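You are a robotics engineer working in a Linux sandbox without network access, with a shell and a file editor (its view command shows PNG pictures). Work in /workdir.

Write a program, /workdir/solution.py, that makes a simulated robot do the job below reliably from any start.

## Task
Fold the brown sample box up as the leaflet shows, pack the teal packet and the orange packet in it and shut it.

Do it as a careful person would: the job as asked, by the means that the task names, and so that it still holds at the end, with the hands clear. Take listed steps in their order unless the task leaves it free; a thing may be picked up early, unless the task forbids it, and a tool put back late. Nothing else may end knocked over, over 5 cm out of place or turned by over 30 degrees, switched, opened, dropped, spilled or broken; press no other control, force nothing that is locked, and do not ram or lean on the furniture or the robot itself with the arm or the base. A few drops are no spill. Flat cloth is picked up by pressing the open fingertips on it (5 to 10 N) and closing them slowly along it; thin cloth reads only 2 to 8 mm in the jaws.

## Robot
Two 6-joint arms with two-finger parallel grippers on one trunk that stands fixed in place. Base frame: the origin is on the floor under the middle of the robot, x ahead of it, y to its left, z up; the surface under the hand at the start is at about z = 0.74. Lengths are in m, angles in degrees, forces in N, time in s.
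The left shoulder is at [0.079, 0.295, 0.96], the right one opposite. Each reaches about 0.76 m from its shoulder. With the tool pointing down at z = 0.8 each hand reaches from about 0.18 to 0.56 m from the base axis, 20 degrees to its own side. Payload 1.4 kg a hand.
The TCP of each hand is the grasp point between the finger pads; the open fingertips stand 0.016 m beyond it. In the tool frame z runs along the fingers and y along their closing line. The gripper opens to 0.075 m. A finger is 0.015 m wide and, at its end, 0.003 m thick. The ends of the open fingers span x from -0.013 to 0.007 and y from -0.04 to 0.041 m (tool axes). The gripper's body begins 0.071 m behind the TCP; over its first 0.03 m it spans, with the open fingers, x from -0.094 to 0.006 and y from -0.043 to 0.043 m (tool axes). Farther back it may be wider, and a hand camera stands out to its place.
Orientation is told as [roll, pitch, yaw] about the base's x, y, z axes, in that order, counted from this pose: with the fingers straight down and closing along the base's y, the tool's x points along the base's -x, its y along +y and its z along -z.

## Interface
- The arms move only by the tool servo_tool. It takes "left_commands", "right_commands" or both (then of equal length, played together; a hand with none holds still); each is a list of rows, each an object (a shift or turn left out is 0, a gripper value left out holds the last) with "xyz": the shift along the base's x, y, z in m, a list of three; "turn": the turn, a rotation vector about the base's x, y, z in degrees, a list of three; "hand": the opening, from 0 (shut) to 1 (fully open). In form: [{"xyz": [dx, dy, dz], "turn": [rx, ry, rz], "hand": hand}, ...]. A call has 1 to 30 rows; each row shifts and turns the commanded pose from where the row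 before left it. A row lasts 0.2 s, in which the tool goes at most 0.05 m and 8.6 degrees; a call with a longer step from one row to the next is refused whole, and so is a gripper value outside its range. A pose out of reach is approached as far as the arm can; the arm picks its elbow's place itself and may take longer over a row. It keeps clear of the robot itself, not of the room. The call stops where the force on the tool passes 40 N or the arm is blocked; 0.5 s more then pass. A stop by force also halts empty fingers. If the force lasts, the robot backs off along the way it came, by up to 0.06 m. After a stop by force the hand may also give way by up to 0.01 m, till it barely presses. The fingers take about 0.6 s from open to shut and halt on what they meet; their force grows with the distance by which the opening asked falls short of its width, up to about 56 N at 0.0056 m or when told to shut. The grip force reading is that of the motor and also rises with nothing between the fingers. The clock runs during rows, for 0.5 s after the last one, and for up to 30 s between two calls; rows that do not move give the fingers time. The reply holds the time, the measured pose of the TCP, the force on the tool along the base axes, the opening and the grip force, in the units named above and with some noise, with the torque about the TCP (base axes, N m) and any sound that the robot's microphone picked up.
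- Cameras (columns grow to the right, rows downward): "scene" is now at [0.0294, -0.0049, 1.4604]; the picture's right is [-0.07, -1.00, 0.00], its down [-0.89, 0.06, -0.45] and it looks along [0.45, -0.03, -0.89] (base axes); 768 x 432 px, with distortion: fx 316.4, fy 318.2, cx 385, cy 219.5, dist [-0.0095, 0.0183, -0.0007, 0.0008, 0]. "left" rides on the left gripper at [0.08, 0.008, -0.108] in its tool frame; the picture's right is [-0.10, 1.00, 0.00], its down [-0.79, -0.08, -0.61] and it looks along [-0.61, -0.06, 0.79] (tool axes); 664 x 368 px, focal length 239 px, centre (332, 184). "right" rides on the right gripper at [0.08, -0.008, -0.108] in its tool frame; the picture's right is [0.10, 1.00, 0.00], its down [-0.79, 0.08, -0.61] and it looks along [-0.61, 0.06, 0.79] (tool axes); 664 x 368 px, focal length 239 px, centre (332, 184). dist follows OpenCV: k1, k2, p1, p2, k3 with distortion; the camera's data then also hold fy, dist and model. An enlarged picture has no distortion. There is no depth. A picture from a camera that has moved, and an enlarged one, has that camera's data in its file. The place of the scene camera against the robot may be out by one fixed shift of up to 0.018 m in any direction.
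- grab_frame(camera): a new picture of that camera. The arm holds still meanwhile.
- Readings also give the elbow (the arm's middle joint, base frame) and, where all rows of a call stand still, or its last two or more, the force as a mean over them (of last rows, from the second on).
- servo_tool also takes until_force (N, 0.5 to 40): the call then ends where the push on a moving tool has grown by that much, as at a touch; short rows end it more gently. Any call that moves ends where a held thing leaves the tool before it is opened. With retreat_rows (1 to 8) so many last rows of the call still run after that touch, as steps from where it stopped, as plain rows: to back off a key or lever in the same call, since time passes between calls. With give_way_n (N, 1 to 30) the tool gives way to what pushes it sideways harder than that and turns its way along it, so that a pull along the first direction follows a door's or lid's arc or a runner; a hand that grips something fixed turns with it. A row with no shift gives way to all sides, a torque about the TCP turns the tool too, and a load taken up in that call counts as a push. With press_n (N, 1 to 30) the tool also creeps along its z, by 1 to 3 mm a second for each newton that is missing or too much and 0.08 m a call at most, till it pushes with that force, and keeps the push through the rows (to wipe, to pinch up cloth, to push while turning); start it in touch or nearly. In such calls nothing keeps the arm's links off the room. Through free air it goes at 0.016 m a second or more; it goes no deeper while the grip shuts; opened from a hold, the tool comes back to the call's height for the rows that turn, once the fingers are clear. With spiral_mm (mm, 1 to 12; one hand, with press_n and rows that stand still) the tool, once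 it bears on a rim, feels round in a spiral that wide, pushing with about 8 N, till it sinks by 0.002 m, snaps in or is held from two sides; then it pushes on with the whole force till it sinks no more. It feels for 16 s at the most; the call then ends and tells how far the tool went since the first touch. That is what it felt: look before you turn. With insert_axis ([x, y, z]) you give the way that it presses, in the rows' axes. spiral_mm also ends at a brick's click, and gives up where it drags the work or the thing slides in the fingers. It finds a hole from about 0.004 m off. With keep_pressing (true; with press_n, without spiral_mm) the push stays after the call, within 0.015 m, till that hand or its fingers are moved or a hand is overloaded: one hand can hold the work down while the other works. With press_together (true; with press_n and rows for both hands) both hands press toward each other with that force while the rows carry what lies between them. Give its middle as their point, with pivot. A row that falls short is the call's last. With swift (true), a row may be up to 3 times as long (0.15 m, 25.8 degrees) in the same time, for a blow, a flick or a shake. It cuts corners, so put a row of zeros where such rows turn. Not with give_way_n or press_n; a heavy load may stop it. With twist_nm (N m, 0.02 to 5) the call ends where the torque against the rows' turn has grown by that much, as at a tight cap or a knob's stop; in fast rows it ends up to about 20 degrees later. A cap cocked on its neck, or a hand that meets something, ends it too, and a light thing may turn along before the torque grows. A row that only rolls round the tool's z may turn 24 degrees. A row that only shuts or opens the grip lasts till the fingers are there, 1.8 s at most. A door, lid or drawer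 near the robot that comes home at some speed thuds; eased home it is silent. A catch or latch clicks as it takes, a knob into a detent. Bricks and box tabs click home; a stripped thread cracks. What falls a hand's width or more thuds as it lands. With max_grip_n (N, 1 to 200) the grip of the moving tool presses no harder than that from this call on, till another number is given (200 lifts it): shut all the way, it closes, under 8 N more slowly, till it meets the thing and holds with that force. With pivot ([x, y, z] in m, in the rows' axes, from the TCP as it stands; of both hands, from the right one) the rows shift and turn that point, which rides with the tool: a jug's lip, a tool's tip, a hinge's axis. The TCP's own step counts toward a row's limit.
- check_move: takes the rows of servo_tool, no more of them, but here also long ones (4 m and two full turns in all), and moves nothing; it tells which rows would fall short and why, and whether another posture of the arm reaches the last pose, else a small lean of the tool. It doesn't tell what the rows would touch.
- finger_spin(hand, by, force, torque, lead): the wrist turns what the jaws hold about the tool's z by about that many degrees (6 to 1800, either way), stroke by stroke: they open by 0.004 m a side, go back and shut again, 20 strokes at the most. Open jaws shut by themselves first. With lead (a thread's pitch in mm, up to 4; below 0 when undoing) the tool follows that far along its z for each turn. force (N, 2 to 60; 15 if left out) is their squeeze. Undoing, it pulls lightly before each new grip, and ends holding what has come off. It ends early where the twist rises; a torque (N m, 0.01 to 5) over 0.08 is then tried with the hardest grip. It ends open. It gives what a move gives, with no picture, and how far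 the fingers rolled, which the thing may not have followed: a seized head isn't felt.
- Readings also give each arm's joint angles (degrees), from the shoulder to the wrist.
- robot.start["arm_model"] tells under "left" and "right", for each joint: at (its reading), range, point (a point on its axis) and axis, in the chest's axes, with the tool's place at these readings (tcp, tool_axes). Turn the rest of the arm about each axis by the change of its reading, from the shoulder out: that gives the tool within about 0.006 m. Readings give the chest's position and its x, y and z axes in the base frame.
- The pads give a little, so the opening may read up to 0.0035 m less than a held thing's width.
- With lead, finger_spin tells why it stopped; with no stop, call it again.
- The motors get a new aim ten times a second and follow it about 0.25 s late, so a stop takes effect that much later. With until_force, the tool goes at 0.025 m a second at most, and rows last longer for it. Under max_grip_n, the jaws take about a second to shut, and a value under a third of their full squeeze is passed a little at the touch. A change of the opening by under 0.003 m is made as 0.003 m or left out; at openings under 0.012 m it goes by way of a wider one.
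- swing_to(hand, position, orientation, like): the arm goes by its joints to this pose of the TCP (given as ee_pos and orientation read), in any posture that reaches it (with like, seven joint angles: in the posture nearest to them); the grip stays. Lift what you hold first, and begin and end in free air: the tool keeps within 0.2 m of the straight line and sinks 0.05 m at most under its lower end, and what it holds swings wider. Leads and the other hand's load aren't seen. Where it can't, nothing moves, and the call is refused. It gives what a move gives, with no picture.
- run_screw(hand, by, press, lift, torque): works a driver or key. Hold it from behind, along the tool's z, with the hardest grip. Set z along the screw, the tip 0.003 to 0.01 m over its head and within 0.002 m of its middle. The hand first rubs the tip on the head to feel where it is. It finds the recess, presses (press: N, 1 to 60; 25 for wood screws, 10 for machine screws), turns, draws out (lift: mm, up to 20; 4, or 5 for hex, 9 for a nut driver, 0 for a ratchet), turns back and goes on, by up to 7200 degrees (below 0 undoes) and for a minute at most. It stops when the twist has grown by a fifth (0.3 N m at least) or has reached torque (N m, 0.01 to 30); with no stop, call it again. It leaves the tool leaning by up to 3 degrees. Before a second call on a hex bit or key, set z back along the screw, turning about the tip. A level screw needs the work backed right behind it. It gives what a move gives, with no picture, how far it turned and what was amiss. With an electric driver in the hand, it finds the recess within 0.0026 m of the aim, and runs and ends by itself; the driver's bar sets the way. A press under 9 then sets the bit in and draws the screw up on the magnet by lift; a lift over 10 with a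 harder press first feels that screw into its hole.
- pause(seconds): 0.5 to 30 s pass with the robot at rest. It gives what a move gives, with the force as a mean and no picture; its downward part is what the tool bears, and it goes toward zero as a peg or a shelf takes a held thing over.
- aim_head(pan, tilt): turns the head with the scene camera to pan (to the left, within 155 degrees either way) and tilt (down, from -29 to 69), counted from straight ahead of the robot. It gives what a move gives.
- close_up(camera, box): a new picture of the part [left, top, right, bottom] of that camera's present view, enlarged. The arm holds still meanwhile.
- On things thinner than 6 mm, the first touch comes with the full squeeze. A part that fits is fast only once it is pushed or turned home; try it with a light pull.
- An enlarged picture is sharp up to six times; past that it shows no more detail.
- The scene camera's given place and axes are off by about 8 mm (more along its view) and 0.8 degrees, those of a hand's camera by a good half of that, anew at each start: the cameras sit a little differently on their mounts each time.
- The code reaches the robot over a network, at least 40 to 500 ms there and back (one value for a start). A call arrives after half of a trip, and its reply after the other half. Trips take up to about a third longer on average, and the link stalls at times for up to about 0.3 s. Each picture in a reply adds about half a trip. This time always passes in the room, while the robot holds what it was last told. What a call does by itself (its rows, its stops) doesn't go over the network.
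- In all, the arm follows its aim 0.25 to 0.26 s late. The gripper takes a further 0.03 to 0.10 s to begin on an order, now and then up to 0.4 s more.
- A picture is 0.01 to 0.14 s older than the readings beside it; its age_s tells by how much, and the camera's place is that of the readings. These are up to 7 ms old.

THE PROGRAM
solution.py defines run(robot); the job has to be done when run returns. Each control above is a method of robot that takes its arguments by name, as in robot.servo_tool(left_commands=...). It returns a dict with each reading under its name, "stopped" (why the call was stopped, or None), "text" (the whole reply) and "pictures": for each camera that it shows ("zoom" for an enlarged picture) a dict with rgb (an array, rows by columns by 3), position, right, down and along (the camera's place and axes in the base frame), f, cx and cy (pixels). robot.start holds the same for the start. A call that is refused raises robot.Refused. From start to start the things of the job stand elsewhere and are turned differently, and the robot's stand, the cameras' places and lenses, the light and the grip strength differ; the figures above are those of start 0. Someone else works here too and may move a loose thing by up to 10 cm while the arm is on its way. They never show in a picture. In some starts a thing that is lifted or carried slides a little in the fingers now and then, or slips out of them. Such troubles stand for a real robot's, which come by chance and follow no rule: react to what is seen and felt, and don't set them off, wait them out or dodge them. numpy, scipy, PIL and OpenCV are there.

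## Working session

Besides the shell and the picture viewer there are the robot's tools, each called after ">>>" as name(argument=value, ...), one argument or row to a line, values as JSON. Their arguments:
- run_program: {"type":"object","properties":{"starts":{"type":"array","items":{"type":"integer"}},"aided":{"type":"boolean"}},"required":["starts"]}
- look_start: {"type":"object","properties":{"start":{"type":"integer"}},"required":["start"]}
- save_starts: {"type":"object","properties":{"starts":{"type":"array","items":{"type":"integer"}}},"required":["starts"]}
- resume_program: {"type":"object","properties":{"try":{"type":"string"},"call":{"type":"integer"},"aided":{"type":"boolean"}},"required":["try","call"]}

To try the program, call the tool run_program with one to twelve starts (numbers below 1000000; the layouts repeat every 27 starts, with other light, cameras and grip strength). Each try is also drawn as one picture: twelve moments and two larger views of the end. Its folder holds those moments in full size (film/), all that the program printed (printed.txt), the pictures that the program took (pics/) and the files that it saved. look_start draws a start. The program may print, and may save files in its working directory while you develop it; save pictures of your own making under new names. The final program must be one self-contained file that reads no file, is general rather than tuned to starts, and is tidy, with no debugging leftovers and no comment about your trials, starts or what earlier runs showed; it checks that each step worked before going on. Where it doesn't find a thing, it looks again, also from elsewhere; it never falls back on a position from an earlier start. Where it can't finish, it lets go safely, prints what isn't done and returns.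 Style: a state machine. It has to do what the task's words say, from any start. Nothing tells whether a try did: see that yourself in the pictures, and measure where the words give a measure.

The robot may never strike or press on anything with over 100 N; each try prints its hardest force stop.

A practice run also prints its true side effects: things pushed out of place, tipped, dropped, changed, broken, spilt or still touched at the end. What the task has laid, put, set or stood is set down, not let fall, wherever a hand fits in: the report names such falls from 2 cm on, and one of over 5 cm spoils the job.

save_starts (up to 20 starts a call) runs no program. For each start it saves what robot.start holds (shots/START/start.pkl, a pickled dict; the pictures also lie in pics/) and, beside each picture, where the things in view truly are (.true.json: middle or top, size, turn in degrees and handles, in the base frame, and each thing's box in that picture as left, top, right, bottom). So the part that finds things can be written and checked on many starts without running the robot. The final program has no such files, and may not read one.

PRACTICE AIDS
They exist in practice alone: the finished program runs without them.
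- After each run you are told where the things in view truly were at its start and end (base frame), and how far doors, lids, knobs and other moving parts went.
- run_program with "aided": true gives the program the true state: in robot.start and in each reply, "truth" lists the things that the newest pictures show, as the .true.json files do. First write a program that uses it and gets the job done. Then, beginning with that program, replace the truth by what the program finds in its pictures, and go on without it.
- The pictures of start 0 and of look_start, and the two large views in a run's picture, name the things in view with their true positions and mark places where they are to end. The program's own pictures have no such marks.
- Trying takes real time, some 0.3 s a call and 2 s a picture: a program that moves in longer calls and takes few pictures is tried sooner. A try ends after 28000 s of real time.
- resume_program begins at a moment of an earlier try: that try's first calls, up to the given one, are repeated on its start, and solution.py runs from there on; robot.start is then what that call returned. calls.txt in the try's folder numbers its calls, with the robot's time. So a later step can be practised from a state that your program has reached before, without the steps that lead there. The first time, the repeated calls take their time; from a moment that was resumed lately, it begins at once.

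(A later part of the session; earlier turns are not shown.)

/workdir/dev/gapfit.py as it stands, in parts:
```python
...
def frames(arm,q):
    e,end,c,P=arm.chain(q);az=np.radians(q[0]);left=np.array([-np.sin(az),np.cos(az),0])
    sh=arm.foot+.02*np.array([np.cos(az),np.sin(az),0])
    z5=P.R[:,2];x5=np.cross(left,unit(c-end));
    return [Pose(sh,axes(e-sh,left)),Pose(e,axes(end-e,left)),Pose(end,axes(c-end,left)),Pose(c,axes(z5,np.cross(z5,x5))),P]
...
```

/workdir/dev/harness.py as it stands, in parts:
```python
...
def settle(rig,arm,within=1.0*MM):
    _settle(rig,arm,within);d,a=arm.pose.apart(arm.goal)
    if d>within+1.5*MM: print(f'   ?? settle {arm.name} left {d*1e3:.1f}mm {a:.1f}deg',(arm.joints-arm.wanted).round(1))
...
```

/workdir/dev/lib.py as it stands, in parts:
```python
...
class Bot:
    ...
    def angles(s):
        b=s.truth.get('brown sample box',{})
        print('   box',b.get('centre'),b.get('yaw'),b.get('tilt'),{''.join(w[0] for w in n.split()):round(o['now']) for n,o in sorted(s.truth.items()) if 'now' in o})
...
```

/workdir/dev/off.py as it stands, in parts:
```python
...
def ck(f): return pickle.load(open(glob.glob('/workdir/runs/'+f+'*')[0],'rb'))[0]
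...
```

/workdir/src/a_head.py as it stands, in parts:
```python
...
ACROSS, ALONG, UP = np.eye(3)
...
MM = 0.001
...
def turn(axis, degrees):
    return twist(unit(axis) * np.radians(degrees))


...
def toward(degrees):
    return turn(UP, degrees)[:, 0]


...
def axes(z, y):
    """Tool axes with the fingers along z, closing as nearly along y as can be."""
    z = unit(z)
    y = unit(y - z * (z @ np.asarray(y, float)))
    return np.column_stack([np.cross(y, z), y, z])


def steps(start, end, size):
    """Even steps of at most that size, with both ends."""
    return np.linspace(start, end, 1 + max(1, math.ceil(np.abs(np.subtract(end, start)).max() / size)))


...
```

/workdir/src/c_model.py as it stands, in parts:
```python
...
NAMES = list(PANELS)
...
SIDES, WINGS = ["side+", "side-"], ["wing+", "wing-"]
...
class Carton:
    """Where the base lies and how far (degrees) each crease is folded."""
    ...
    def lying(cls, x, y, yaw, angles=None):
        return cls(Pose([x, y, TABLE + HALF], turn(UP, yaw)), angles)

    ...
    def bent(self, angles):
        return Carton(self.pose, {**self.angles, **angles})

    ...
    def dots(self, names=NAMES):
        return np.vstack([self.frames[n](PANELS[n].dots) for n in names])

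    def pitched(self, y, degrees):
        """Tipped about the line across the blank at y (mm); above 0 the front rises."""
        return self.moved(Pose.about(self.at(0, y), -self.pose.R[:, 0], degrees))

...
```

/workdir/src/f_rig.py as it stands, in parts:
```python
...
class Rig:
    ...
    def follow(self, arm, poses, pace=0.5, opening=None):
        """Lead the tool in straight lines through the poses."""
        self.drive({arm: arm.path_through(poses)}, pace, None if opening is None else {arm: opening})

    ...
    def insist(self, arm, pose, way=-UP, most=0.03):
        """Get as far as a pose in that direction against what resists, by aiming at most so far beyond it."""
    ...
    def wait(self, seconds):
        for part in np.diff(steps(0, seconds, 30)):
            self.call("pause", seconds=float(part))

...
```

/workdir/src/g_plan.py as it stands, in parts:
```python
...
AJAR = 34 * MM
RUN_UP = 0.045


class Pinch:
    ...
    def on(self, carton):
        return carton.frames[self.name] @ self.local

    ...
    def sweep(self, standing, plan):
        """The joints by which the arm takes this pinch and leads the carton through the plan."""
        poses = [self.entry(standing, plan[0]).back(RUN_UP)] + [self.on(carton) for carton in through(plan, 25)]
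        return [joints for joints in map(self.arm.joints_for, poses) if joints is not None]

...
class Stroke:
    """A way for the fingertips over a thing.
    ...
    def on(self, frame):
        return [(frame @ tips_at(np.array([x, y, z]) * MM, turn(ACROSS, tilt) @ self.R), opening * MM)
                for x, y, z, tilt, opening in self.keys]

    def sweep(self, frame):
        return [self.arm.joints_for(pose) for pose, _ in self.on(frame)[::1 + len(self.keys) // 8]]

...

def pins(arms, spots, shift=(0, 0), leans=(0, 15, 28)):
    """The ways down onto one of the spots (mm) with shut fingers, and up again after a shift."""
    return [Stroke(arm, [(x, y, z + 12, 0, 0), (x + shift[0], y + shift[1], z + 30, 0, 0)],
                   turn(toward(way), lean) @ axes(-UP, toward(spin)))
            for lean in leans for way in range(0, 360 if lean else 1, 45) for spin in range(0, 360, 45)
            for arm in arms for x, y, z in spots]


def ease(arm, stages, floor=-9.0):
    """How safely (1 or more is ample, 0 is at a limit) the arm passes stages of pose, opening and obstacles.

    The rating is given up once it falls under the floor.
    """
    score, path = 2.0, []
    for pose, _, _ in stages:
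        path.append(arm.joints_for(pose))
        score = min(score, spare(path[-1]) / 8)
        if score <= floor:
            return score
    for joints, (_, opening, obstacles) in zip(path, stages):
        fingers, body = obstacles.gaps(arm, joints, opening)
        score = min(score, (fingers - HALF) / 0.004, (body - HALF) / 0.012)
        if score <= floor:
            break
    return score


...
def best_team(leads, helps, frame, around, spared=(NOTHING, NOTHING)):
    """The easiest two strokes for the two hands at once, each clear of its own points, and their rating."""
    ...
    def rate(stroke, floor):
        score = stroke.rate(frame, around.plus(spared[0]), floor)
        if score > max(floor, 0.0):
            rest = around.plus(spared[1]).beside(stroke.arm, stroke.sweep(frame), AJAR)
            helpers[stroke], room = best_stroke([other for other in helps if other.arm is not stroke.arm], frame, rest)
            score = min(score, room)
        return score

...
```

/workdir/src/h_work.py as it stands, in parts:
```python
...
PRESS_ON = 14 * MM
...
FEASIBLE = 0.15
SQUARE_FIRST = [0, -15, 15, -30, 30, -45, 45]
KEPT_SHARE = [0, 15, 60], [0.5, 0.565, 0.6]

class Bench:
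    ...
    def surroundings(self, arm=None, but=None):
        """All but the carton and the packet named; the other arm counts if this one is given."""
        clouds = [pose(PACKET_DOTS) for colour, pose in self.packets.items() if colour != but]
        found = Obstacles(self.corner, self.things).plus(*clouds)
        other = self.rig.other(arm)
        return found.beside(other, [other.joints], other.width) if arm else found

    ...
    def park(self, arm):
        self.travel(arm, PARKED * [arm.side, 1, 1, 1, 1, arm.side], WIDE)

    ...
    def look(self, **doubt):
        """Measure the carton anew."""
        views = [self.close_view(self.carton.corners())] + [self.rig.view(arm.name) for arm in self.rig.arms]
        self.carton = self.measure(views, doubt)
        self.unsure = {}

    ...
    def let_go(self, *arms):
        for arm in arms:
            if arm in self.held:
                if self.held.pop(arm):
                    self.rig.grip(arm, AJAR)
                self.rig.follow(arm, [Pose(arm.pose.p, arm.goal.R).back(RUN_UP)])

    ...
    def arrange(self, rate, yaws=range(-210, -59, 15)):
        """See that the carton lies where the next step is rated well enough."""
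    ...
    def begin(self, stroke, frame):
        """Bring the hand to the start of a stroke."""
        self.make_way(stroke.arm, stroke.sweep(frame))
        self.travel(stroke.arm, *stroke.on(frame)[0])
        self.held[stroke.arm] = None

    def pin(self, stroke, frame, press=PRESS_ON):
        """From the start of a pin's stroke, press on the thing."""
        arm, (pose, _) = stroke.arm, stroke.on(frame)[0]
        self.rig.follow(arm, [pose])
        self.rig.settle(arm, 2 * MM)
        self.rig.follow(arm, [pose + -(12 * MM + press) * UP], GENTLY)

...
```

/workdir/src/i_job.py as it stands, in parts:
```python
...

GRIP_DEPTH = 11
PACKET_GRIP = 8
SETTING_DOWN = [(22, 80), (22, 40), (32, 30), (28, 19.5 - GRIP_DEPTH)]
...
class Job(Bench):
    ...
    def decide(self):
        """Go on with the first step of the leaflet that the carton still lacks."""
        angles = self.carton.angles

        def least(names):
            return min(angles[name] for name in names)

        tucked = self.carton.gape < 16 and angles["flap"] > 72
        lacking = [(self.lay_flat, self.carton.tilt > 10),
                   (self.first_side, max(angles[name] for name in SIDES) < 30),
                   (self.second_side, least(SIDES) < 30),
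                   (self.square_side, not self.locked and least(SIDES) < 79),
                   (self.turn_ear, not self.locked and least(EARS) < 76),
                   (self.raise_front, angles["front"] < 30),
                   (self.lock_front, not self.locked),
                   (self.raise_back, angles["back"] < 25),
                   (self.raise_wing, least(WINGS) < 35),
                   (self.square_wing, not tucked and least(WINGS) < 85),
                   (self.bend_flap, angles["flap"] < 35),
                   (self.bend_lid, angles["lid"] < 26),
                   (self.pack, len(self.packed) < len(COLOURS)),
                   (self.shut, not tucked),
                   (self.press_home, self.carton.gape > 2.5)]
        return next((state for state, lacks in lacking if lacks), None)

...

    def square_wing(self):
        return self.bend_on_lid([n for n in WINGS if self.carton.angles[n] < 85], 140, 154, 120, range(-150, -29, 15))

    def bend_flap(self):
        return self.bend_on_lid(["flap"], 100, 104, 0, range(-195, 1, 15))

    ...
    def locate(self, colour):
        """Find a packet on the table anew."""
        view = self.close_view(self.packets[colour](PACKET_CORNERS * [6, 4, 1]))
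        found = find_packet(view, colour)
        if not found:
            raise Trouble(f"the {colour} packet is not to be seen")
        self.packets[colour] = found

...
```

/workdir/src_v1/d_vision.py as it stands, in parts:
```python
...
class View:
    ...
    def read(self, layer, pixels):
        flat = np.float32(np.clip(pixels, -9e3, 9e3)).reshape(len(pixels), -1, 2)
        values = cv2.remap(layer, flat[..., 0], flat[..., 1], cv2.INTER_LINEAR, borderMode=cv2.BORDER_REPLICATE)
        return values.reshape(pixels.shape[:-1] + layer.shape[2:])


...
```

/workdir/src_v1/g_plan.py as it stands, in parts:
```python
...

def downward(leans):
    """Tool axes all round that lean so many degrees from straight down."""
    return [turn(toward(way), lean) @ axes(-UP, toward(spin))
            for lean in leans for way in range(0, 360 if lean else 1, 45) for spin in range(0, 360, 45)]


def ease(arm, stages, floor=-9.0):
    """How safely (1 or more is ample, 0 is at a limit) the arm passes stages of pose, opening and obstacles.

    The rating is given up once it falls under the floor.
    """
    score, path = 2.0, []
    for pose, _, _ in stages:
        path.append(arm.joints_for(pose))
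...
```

```bash
cd /workdir; python3 - <<'E'
s=open('src/g_plan.py').read()
a=s.index('def pins(');b=s.index('def ease(')
s=s[:a]+'''def downward(leans):
    """Tool axes all round that lean so many degrees from straight down."""
    return [turn(toward(way), lean) @ axes(-UP, toward(spin))
            for lean in leans for way in range(0, 360 if lean else 1, 45) for spin in range(0, 360, 45)]


def pins(arms, spots, shift=(0, 0), leans=(0, 15, 28)):
    """The ways down onto one of the spots (mm) with shut fingers, and up again after a shift."""
    return [Stroke(arm, [(x, y, z + HOVER, 0, 0), (x + shift[0], y + shift[1], z + 30, 0, 0)], R)
            for R in downward(leans) for arm in arms for x, y, z in spots]


'''+s[b:]
s=s.replace('RUN_UP = 0.045\n','RUN_UP = 0.045\nHOVER = 12\n')
s=s.replace("stroke.sweep(frame), AJAR)","stroke.sweep(frame), stroke.keys[0][4] * MM)")
open('src/g_plan.py','w').write(s)
s=open('src/h_work.py').read()
s=s.replace("-(12 * MM + press)","-(HOVER * MM + press)").replace('[0, 15, 60], [0.5, 0.565, 0.6]','[0, 15, 60], [0.5, 0.565, 0.6]')
open('src/h_work.py','w').write(s)
s=open('src/i_job.py').read()
a=s.index('    def square_wing(');b=s.index('    def bend_flap(')
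s=s[:a]+'''    def wing_team(self, name, carton):
        """The strokes for folding a wing flat onto the lid and for pressing the lid onto the table meanwhile."""
        end, back = (1 if name == "wing+" else -1), carton.angles["back"]
        keys = [(end * (67.2 + out), 180, z, 0, 0) for out, z in FLATTENING]
        pushes = [Stroke(arm, keys, turn(ACROSS, along) @ turn(ALONG, end * lean) @ axes(-UP, toward(spin)))
                  for along in (0, 15, -15, 30, -30) for lean in (25, 15) for spin in (0, 180, 30, 210, -30, 150)
                  for arm in self.rig.arms]
        holds = [Stroke(arm, [(-end * x, 61.5 + out * toward(a)[0], HOVER + out * toward(a)[1], 0, 0)
                              for a in steps(back + 8, 0, 12)], R)
                 for R in downward((15, 28, 40)) if end * R[0, 2] > 0.1
                 for arm in self.rig.arms for x, out in ((30, 115), (30, 85))]
        tipped = carton.pitched(61.5, back - carton.tilt)
        frame = tipped.frames["back"]
        spared = tipped.dots([other for other in NAMES if other != name]), tipped.dots()
        push, hold, score = best_team(pushes, holds, frame, self.surroundings(), spared)
        return push, hold, min(score, (frame([0, 0.19, 0])[:2] - self.corner).min() / 0.03)

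    def square_wing(self):
        """Fold each wing flat onto the lid, so that it springs back to a little past square."""
        names = [name for name in WINGS if self.carton.angles[name] < SQUARE_WING]
        self.arrange(lambda carton: min(self.wing_team(name, carton)[2] for name in names), range(-165, -14, 15))
        for name in names:
            push, hold, score = self.wing_team(name, self.carton)
            if score < FEASIBLE:
                break
            tipped = self.carton.pitched(61.5, self.carton.angles["back"] - self.carton.tilt)
            self.begin(hold, tipped.frames["back"])
            poses = [pose for pose, _ in hold.on(tipped.frames["back"])]
            self.rig.follow(hold.arm, [*poses, poses[-1] + -(HOVER * MM + PRESS_ON) * UP], 0.2)
            self.carton = tipped
            self.begin(push, tipped.frames["back"])
            self.look()
            poses = [pose for pose, _ in push.on(self.carton.frames["back"])]
            self.rig.follow(push.arm, poses[:2])
            self.rig.settle(push.arm)
            self.unsure = {name: 30}
            self.rig.follow(push.arm, poses[2:], 0.3)
            self.rig.insist(push.arm, poses[-1] + -8 * MM * UP, most=0.015)
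            self.rig.wait(4 * self.tries["square_wing"] ** 2 + 4)
            self.rig.follow(push.arm, poses[::-1], 0.3)
            self.carton = self.carton.bent({name: 93})
            self.let_go(push.arm, hold.arm)
            self.look(**{name: 8})
        return self.decide

'''+s[b:]
s=s.replace("least(WINGS) < 85)","least(WINGS) < SQUARE_WING)").replace('GRIP_DEPTH = 11\n','SQUARE_WING = 87\nFLATTENING = [(45, 50), (40, 24), (0, 24), (-15, 21), (-25, 14), (-28, 10)]\nGRIP_DEPTH = 11\n')
s=s.replace('''        """Find a packet on the table anew."""
''','''        """Find a packet on the table anew."""
        for arm in self.rig.arms:
            self.park(arm)
''')
open('src/i_job.py','w').write(s)
E
cat > /tmp/p3.py <<'E'
exec(open('/workdir/dev/off.py').read())
job=ck('050_start0/ck_0511');job.packets={}
for x,y in ((.38,-.2),(.38,-.1),(.38,0),(.42,-.1)):
    job.corner=np.array([.2,y-.16]);row=[];t=time.time()
    for yaw in range(-165,-14,15):
        c=Carton.lying(x,y,yaw,job.carton.bent({'wing+':56,'wing-':56}).angles)
        r=[job.wing_team(n,c) for n in WINGS]
        row.append(f'{yaw}:'+'/'.join(f'{s:.1f}{p.arm.name[0] if p else ""}' for p,h,s in r))
    print(x,y,*row,round(time.time()-t))
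E
python3 /tmp/p3.py
```

```text
0.38 -0.2 -165:-0.8r/-0.8r -150:-0.4r/-1.0 -135:-0.1r/-1.0 -120:-0.4r/-1.0 -105:-0.3r/-0.2r -90:0.7r/-0.0r -75:1.0r/1.4l -60:0.9r/1.2l -45:0.9r/0.9l -30:0.6r/0.9l -15:0.6r/1.0l 7
0.38 -0.1 -165:-0.8r/-0.8r -150:-0.3r/-1.0 -135:0.2r/-1.0 -120:0.5r/-1.0 -105:1.4r/0.3l -90:1.0r/0.9l -75:1.2r/1.3l -60:0.9r/1.2l -45:0.6r/0.9l -30:-1.0/1.2l -15:-1.0/1.2l 7
0.38 0 -165:-0.8r/-1.0 -150:-0.2r/-1.0 -135:0.9r/-1.0 -120:1.3r/0.9l -105:1.2r/0.9l -90:1.0r/1.0l -75:0.9r/1.2l -60:0.9r/1.3l -45:-1.0/1.4l -30:-1.0/1.2l -15:-1.0/0.1l 6
0.42 -0.1 -165:-0.8r/-1.0 -150:-0.2r/-1.0 -135:-0.4r/-1.0 -120:-0.4r/-1.0 -105:0.9r/-1.0 -90:1.0r/0.9l -75:0.9r/1.0l -60:0.6r/1.3l -45:-1.0/1.4l -30:-1.0/1.1l -15:-1.0/-0.2l 7
```

```bash
cd /workdir; ls; ls src dev; wc -l src/*.py dev/*.py; cat src/a_head.py src/b_arm.py src/c_model.py
```

```text
dev
last.sh
mont.py
p.sh
pics
runs
shots
solution.py
src
src_v1
start0
dev:
body.py
build.py
dry.py
dv.py
e1.py
e2.py
e3.py
e4.py
e5.py
e6.py
e7.py
e8.py
e9.py
gapfit.py
harness.py
lay.py
layouts.pkl
lib.py
mk.sh
mkstock.py
off.py
rect.py
s1.py
stock
tr.py
v4.py
vo.py
x.py
x_close.py

src:
a_head.py
b_arm.py
c_model.py
d_vision.py
e_find.py
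f_rig.py
g_plan.py
h_work.py
i_job.py
   105 src/a_head.py
   189 src/b_arm.py
   146 src/c_model.py
   254 src/d_vision.py
   110 src/e_find.py
   254 src/f_rig.py
   155 src/g_plan.py
   250 src/h_work.py
   536 src/i_job.py
    28 dev/body.py
    10 dev/build.py
    49 dev/dry.py
    24 dev/dv.py
     9 dev/e1.py
    19 dev/e2.py
    22 dev/e3.py
    15 dev/e4.py
    29 dev/e5.py
    30 dev/e6.py
    28 dev/e7.py
    25 dev/e8.py
    12 dev/e9.py
    41 dev/gapfit.py
   122 dev/harness.py
    10 dev/lay.py
   119 dev/lib.py
    14 dev/mkstock.py
    25 dev/off.py
    21 dev/rect.py
     8 dev/s1.py
     8 dev/tr.py
    13 dev/v4.py
     9 dev/vo.py
     9 dev/x.py
    51 dev/x_close.py
  2749 total
import itertools
import math
from collections import Counter
from contextlib import suppress

import cv2
import numpy as np
from scipy.optimize import least_squares
from scipy.spatial import ConvexHull, cKDTree
from scipy.spatial.distance import cdist
from scipy.spatial.transform import Rotation

ACROSS, ALONG, UP = np.eye(3)
TABLE = 0.74
MM = 0.001


class Trouble(Exception):
    """A step did not go as planned."""


class Slipped(Trouble):
    """What was between the fingers has left them."""


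# ---------------------------------------------------------------- geometry

def unit(v):
    v = np.asarray(v, float)
    return v / np.linalg.norm(v)


def twist(vector):
    return cv2.Rodrigues(np.array(vector, float))[0]


def twist_of(R):
    return Rotation.from_matrix(R).as_rotvec()


def turn(axis, degrees):
    return twist(unit(axis) * np.radians(degrees))


def heading(v):
    return np.degrees(np.arctan2(v[1], v[0]))


def toward(degrees):
    return turn(UP, degrees)[:, 0]


def wrap(degrees):
    return (degrees + 180.0) % 360.0 - 180.0


def axes(z, y):
    """Tool axes with the fingers along z, closing as nearly along y as can be."""
    z = unit(z)
    y = unit(y - z * (z @ np.asarray(y, float)))
    return np.column_stack([np.cross(y, z), y, z])


def steps(start, end, size):
    """Even steps of at most that size, with both ends."""
    return np.linspace(start, end, 1 + max(1, math.ceil(np.abs(np.subtract(end, start)).max() / size)))


class Pose:
    """A place with axes, or the rigid motion that leads there."""

    def __init__(self, p=(0, 0, 0), R=np.eye(3)):
        self.p, self.R = np.array(p, float), np.array(R, float)

    @classmethod
    def about(cls, point, axis, degrees):
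        R = turn(axis, degrees)
        return cls(point - R @ point, R)

    def __call__(self, points):
        return np.asarray(points) @ self.R.T + self.p

    def __matmul__(self, other):
        return Pose(self(other.p), self.R @ other.R)

    def __add__(self, shift):
        return Pose(self.p + shift, self.R)

    def inverse(self):
        return Pose(-self.p @ self.R, self.R.T)

    def back(self, distance):
        return self + -distance * self.R[:, 2]

    def apart(self, other):
        """Distance (m) and angle (degrees) to another pose."""
        cosine = ((self.R * other.R).sum() - 1) / 2
        return np.linalg.norm(self.p - other.p), math.degrees(math.acos(min(1.0, max(-1.0, cosine))))

    def line_to(self, other, size=8 * MM):
        """Poses along the straight way to another, without this one."""
        distance, angle = self.apart(other)
        spin = twist_of(other.R @ self.R.T)
        return [Pose(self.p + (other.p - self.p) * t, twist(spin * t) @ self.R)
                for t in steps(0, 1, 1 / max(distance / size, angle / 4, 1))[1:]]


# ---------------------------------------------------------------- the arms

UPPER_ARM, FOREARM, WRIST, ELBOW_SET = 0.264, 0.25225, 0.074, 103.755
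WRIST_IN_TOOL = np.array([-0.044, 0.0, -0.16625])
LOWEST = np.array([-120, -88, 14, -88, -88, -118.0])
HIGHEST = np.array([120, 118, 175, 88, 88, 118.0])
INSIDE = np.array([0.5, 0.5, 5, 0.5, 0.5, 0.5])
FRICTION_LAG = np.array([0.25, 0.85, 0.55, 0.5, 0.5, 0.35])
GREATEST_LAG = 2.8
LINK_RADII = np.array([42, 46, 60, 72, 56, 46, 42, 42, 50, 44, 36, 40, 40]) * MM
BALL = np.array([unit(v) for v in itertools.product((-1, 0, 1), repeat=3) if any(v)])
TIP = 16 * MM
WIDE = 75 * MM


class Solid:
    """A convex piece of the hand, from rectangles (z, x from, x to, y from, y to) in mm along the tool."""

    def __init__(self, *sections):
        self.corners = np.array([[x, y, z] for z, x0, x1, y0, y1 in sections
                                 for x in (x0, x1) for y in (y0, y1)]) * MM
        self.planes = np.unique(ConvexHull(self.corners).equations.round(6), axis=0)
        self.skin = np.unique(np.vstack([steps(a, b, 12 * MM) for a, b in itertools.combinations(self.corners, 2)
                                         if (np.abs(np.array([a, b]) @ self.planes[:, :3].T + self.planes[:, 3])
                                             < 1e-5).all(0).sum() > 1]).round(4), axis=0)

    def gap(self, points):
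        return (self.planes[:, :3] @ points.T + self.planes[:, 3:]).max(0).min(initial=1.0)


FINGER = [Solid((16, -5, 7, 0, 3), (-19, -38, 7, 0, 15.7)), Solid((-19, -38, 7, 0, 15.7), (-71, -94, 7, 0, 35))]
BODY = [Solid((-71, -94, 6, -43, 43), (-101, -94, 6, -43, 43)),
        Solid((-101, -94, -12, -31, 31), (-118, -94, -12, -31, 31)),
        Solid((-118, -75, -13, -31, 31), (-200, -75, -13, -31, 31)),
        Solid((-90, 62, 100, -24, 24), (-130, 62, 100, -24, 24)),
        Solid((-105, -13, 70, -16, 16), (-130, -13, 70, -16, 16))]
FINGER_SKIN, BODY_SKIN = (np.vstack([solid.skin for solid in solids]) for solids in (FINGER, BODY))


def hand_skin(pose, opening):
    finger = FINGER_SKIN + [0, opening / 2, 0]
    return pose(np.vstack([finger, finger * [1, -1, 1], BODY_SKIN]))


def hand_gaps(pose, opening, points):
    """How far the points keep from the fingers and from the rest of the hand."""
    local = (points - pose.p) @ pose.R
    local = local[(np.abs(local - [0, 0, -0.09]) < [0.14, 0.11, 0.15]).all(1)]
    beside = np.column_stack([local[:, 0], np.abs(local[:, 1]) - opening / 2, local[:, 2]])
    return min(solid.gap(beside) for solid in FINGER), min(solid.gap(local) for solid in BODY)


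def tips_at(point, R):
    """The tool pose that has the middle of the fingertips at the point."""
    return Pose(point, R).back(TIP)


def spare(joints):
    """Degrees left to the nearest joint limit, or millimetres to full stretch."""
    if joints is None:
        return -99.0
    return min((joints - LOWEST).min(), (HIGHEST - joints).min(), 64.5 * math.radians(joints[2] - LOWEST[2]) ** 2)


class Arm:
    """One arm: its kinematics, the errors found in its readings, and what it was last told.

    Joints (degrees) are azimuth, shoulder, elbow, wrist pitch, wrist side and roll, as they read.
    Poses are true ones unless they are called read.
    """

    def __init__(self, name, reply):
        self.name = name
        self.side = 1 if name == "left" else -1
        self.foot = np.array([0.06, 0.3 * self.side, 0.96])
        self.errors = np.zeros(6)
        self.mount = Pose()
        self.edges = np.array([-FRICTION_LAG, FRICTION_LAG])
        self.take(reply)
        self.opening = self.width
        self.forget_aim()

    def take(self, reply):
        turned = Rotation.from_euler("xyz", reply[self.name + "_orientation"], degrees=True).as_matrix()
        self.read = Pose(reply[self.name + "_ee_pos"], turned @ np.diag([-1.0, 1.0, -1.0]))
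        self.joints = self.solve(self.read, stretch=True)
        self.pose = self.pose_of(self.joints)
        self.width = reply[self.name + "_gripper_width"]

    def forget_aim(self):
        self.aim, self.wanted, self.way = self.read, self.joints, np.zeros(6)

    @property
    def goal(self):
        return self.pose_of(self.wanted)

    def chain(self, joints):
        """Elbow, end of the forearm, wrist centre and tool pose."""
        azimuth, shoulder, elbow, pitch, side, roll = np.radians(joints)
        ahead = np.array([math.cos(azimuth), math.sin(azimuth), 0.0])
        left = np.array([-ahead[1], ahead[0], 0.0])

        def rising(angle):
            return ahead * math.cos(angle) + UP * math.sin(angle)

        slope = math.pi / 2 - shoulder - elbow - pitch
        first = self.foot + 0.02 * ahead + UPPER_ARM * rising(math.pi / 2 - shoulder)
        second = first + FOREARM * rising(math.radians(ELBOW_SET) - shoulder - elbow)
        centre = second + WRIST * rising(slope)
        z = rising(slope) * math.cos(side) + left * math.sin(side)
        x, y = rising(slope - math.pi / 2), left * math.cos(side) - rising(slope) * math.sin(side)
        R = np.array([x * math.cos(roll) + y * math.sin(roll), y * math.cos(roll) - x * math.sin(roll), z]).T
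        return first, second, centre, Pose(centre - R @ WRIST_IN_TOOL, R)

    def solve(self, pose, stretch=False):
        """The joints for a read pose, or None where it is too far."""
        w = pose(WRIST_IN_TOOL) - self.foot
        azimuth = math.atan2(w[1], w[0])
        ahead = np.array([math.cos(azimuth), math.sin(azimuth), 0.0])
        x, y, z = pose.R.T
        side = math.asin(min(1.0, max(-1.0, z[1] * ahead[0] - z[0] * ahead[1])))
        slope = math.atan2(z[2], z @ ahead)
        slope -= 2 * math.pi * (slope > math.pi / 2)
        out, high = w @ ahead - 0.02 - WRIST * math.cos(slope), w[2] - WRIST * math.sin(slope)
        span = math.hypot(out, high)
        cosine = (UPPER_ARM ** 2 + span ** 2 - FOREARM ** 2) / (2 * UPPER_ARM * span)
        if cosine > 1 and not stretch:
            return None
        upper = math.atan2(high, out) + math.acos(min(1.0, cosine))
        fore = math.atan2(high - UPPER_ARM * math.sin(upper), out - UPPER_ARM * math.cos(upper))
        plain = ahead * math.sin(slope) - UP * math.cos(slope)
        set_off = math.radians(ELBOW_SET - 90)
        return np.degrees([azimuth, math.pi / 2 - upper, set_off + upper - fore, fore - set_off - slope, side,
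                           math.atan2(-y @ plain, x @ plain)])

    def pose_of(self, joints):
        return self.chain(joints + self.errors)[3]

    def joints_for(self, pose):
        joints = self.solve(pose)
        return None if joints is None else joints - self.errors

    def path_through(self, poses):
        """The joints along straight lines through the poses, or as near to them as the arm gets."""
        poses = [self.goal, *poses]
        poses = [pose for a, b in zip(poses, poses[1:]) for pose in a.line_to(b)]
        path = [np.clip(self.solve(pose, stretch=True) - self.errors, LOWEST + INSIDE, HIGHEST - INSIDE) for pose in poses]
        if any(self.pose_of(joints).apart(pose)[0] > 0.015 for joints, pose in zip(path, poses)):
            raise Trouble(f"the {self.name} arm cannot reach that far")
        return path

    def links(self, joints):
        """Points along the middle of the arm, from above the elbow to the motor that stands out from the wrist."""
        elbow, end, centre, _ = self.chain(joints + self.errors)
        square = turn(toward(joints[0] + 90), -90)
        knee = elbow + (end - elbow) * 0.14 + square @ (end - elbow) * 0.17
        motor = centre + square @ (centre - end)
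        return np.vstack([np.linspace(self.foot, elbow, 6)[3:], np.linspace(knee, end, 6),
                          np.linspace(end, centre, 3)[1:], np.linspace(centre, motor, 3)[1:]])

    def bodies(self, joints, opening):
        """The hand and forearm, each convex piece as a set of points."""
        fingers = [(solid.skin + [0, opening / 2, 0]) * [1, s, 1] for solid in FINGER for s in (1, -1)]
        pose, balls = self.pose_of(joints), self.links(joints)[:, None] + LINK_RADII[:, None, None] * BALL
        return [pose(piece) for piece in fingers + [solid.skin for solid in BODY]] + list(np.hstack([balls[1:], balls[:-1]]))

    def rows_to(self, joints):
        """The rows (mostly one) that bring the arm to these joints, led ahead by what friction holds back."""
        self.way = np.clip(self.way + (joints - self.wanted) / 0.15, -1, 1)
        self.wanted = joints
        lead = self.edges.mean(0) + self.way * (self.edges[1] - self.edges[0]) / 2
        before, self.aim = self.aim, self.chain(np.clip(joints + lead, LOWEST, HIGHEST))[3]
        shift, spin = self.aim.p - before.p, np.degrees(twist_of(self.aim.R @ before.R.T))
        count = 1 + int(max(np.linalg.norm(shift) / 0.048, np.linalg.norm(spin) / 8.4))
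        return [{"xyz": (shift / count).tolist(), "turn": (spin / count).tolist()} for _ in range(count)]

    def learn_lag(self):
        """In free air: note how far each joint stopped short, and turn those that went too far."""
        lag = self.solve(self.aim, stretch=True) - self.joints
        if np.abs(lag).max() > GREATEST_LAG:
            lag = lag * GREATEST_LAG / np.abs(lag).max() / 2
            self.aim = self.chain(self.joints + lag)[3]
        for edge, sign in zip(self.edges, (-1, 1)):
            sliding = self.way * sign > 0.9
            edge[sliding] = np.clip(lag, sign * FRICTION_LAG - 1.2, sign * FRICTION_LAG + 1.2)[sliding]
        short = self.wanted - self.joints
        self.way = np.where(np.abs(short) > 0.07, np.sign(short), 0.8 * self.way)

# ---------------------------------------------------------------- the carton

HALF = 1.5 * MM


class Panel:
    """One flat part of the blank. Its outline (mm) starts and ends at its hinge."""

    def __init__(self, parent, outward, outline):
        self.parent = parent
        self.outline = np.array([[x, y, 0.0] for x, y in outline]) * MM
        self.pivot = (self.outline[0] + self.outline[-1]) / 2
        self.outward = np.array([*outward, 0.0])
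        self.axis = np.cross(self.outward, UP)
        hull = cv2.convexHull(np.float32(outline))[:, 0] * MM
        along = np.roll(hull, -1, 0) - hull
        self.normals = along[:, ::-1] * [1, -1] / np.linalg.norm(along, axis=1)[:, None]
        self.offsets = (self.normals * hull).sum(1)
        low, high = self.outline.min(0), self.outline.max(0)
        grid = np.array([[x, y, 0.0] for x in steps(low[0], high[0], 7 * MM) for y in steps(low[1], high[1], 7 * MM)])
        rim = [steps(a, b, 5 * MM) for a, b in zip(self.outline, self.outline[1:])]
        self.dots = np.vstack([grid[self.covers(grid, -MM)], *rim])

    def covers(self, flat, rim=0.0):
        return (flat[:, :2] @ self.normals.T - self.offsets).max(1) < rim


def blank():
    """The blank with x to its right, y toward the lid and the middle of the base at the origin."""
    def even(half):
        return half + [(-x, y) for x, y in half[::-1]]

    panels = {"base": Panel(None, (0, 0), even([(71.5, -61.5), (71.5, 61.5)]))}
    for s, tag in ((1, "+"), (-1, "-")):
        def sided(points):
            return [(s * x, y) for x, y in points]

        side = "side" + tag
        panels[side] = Panel("base", (s, 0), sided([(71.5, -58.3), (118.5, -58.3), (118.5, 58.3), (71.5, 58.3)]))
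        panels["front ear" + tag] = Panel(side, (0, -1), sided(
            [(74.1, -58.3), (74.1, -117.6), (106.5, -117.6), (116.8, -98), (116.8, -58.3)]))
        panels["back ear" + tag] = Panel(side, (0, 1), sided(
            [(74.1, 58.3), (74.1, 114), (106.8, 114), (116.8, 94), (116.8, 58.3)]))
    panels["front"] = Panel("base", (0, -1), even([(72.6, -61.5), (72.6, -109.6)]))
    panels["top"] = Panel("front", (0, -1), even([(68.3, -109.6), (68.3, -116.5)]))
    panels["inner"] = Panel("top", (0, -1), even(
        [(65.3, -116.5), (65.3, -161.5), (56, -161.5), (54, -164.5), (23.5, -164.5), (21.5, -161.5)]))
    panels["back"] = Panel("base", (0, 1), even([(71.1, 61.5), (71.1, 109.6)]))
    panels["lid"] = Panel("back", (0, 1), even([(67.2, 109.6), (67.2, 222.7)]))
    panels["flap"] = Panel("lid", (0, 1), even([(61.5, 222.7), (50.6, 262.3)]))
    for s, tag in ((1, "+"), (-1, "-")):
        panels["wing" + tag] = Panel("lid", (s, 0), [(s * x, y) for x, y in [
            (67.2, 115.8), (74.2, 117.4), (83.2, 123.4), (93.3, 136.4), (106.5, 160.5), (106.5, 200.7), (67.2, 216)]])
    return panels


PANELS = blank()
NAMES = list(PANELS)
HINGES = NAMES[1:]
SIDES, WINGS = ["side+", "side-"], ["wing+", "wing-"]
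EARS = ["back ear-", "back ear+", "front ear-", "front ear+"]
SLOTS = [np.array([[s * 20.7, -57, 0], [s * 57, -57, 0], [s * 57, -52.4, 0], [s * 20.7, -52.4, 0]]) * MM
         for s in (1, -1)]


def carried_by(name):
    """The panel and all that hangs on it."""
    found = [name]
    for other in NAMES:
        if PANELS[other].parent in found:
            found.append(other)
    return found


class Carton:
    """Where the base lies and how far (degrees) each crease is folded."""

    def __init__(self, pose, angles=None):
        self.pose = pose
        self.angles = {**dict.fromkeys(HINGES, 0.0), **(angles or {})}
        self.frames = {"base": pose}
        for name in HINGES:
            panel = PANELS[name]
            self.frames[name] = self.frames[panel.parent] @ Pose.about(panel.pivot, panel.axis, self.angles[name])

    @classmethod
    def lying(cls, x, y, yaw, angles=None):
        return cls(Pose([x, y, TABLE + HALF], turn(UP, yaw)), angles)

    @property
    def yaw(self):
        return heading(self.pose.R[:, 0])

    @property
    def tilt(self):
        return math.degrees(math.acos(min(1.0, self.pose.R[2, 2])))

    @property
    def gape(self):
        """How far (degrees) the lid stands above the level of the base."""
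        return 180 - self.angles["back"] - self.angles["lid"]

    def bent(self, angles):
        return Carton(self.pose, {**self.angles, **angles})

    def moved(self, motion):
        return Carton(motion @ self.pose, self.angles)

    def at(self, x, y, z=0.0):
        return self.on("base", x, y, z)

    def on(self, name, x, y, z=0.0):
        """The place in the room of a point (mm) given on the flat blank."""
        return self.frames[name](np.array([x, y, z]) * MM)

    def hinge(self, name):
        """The middle and the axis of a crease in the room."""
        return self.frames[name](PANELS[name].pivot), self.frames[name].R @ PANELS[name].axis

    def corners(self, names=NAMES):
        return np.vstack([self.frames[n](PANELS[n].outline) for n in names])

    def dots(self, names=NAMES):
        return np.vstack([self.frames[n](PANELS[n].dots) for n in names])

    def pitched(self, y, degrees):
        """Tipped about the line across the blank at y (mm); above 0 the front rises."""
        return self.moved(Pose.about(self.at(0, y), -self.pose.R[:, 0], degrees))

    def laid(self):
        return Carton.lying(*self.pose.p[:2], self.yaw, self.angles)


def between(start, end, share=1.0, size=20.0):
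    """Cartons along the way from one to another, some millimetres or degrees apart."""
    spin = twist_of(end.pose.R @ start.pose.R.T)
    a, b = (np.array(list(carton.angles.values())) for carton in (start, end))
    distance, angle = start.pose.apart(end.pose)
    span = max(distance / MM / 2, angle, np.abs(b - a).max(), 1.0)
    return [Carton(Pose(start.pose.p + (end.pose.p - start.pose.p) * t, twist(spin * t) @ start.pose.R),
                   dict(zip(HINGES, a + (b - a) * t))) for t in steps(0, share, size / span)]


def through(cartons, size=20.0):
    return cartons[:1] + [c for a, b in zip(cartons, cartons[1:]) for c in between(a, b, size=size)[1:]]
```

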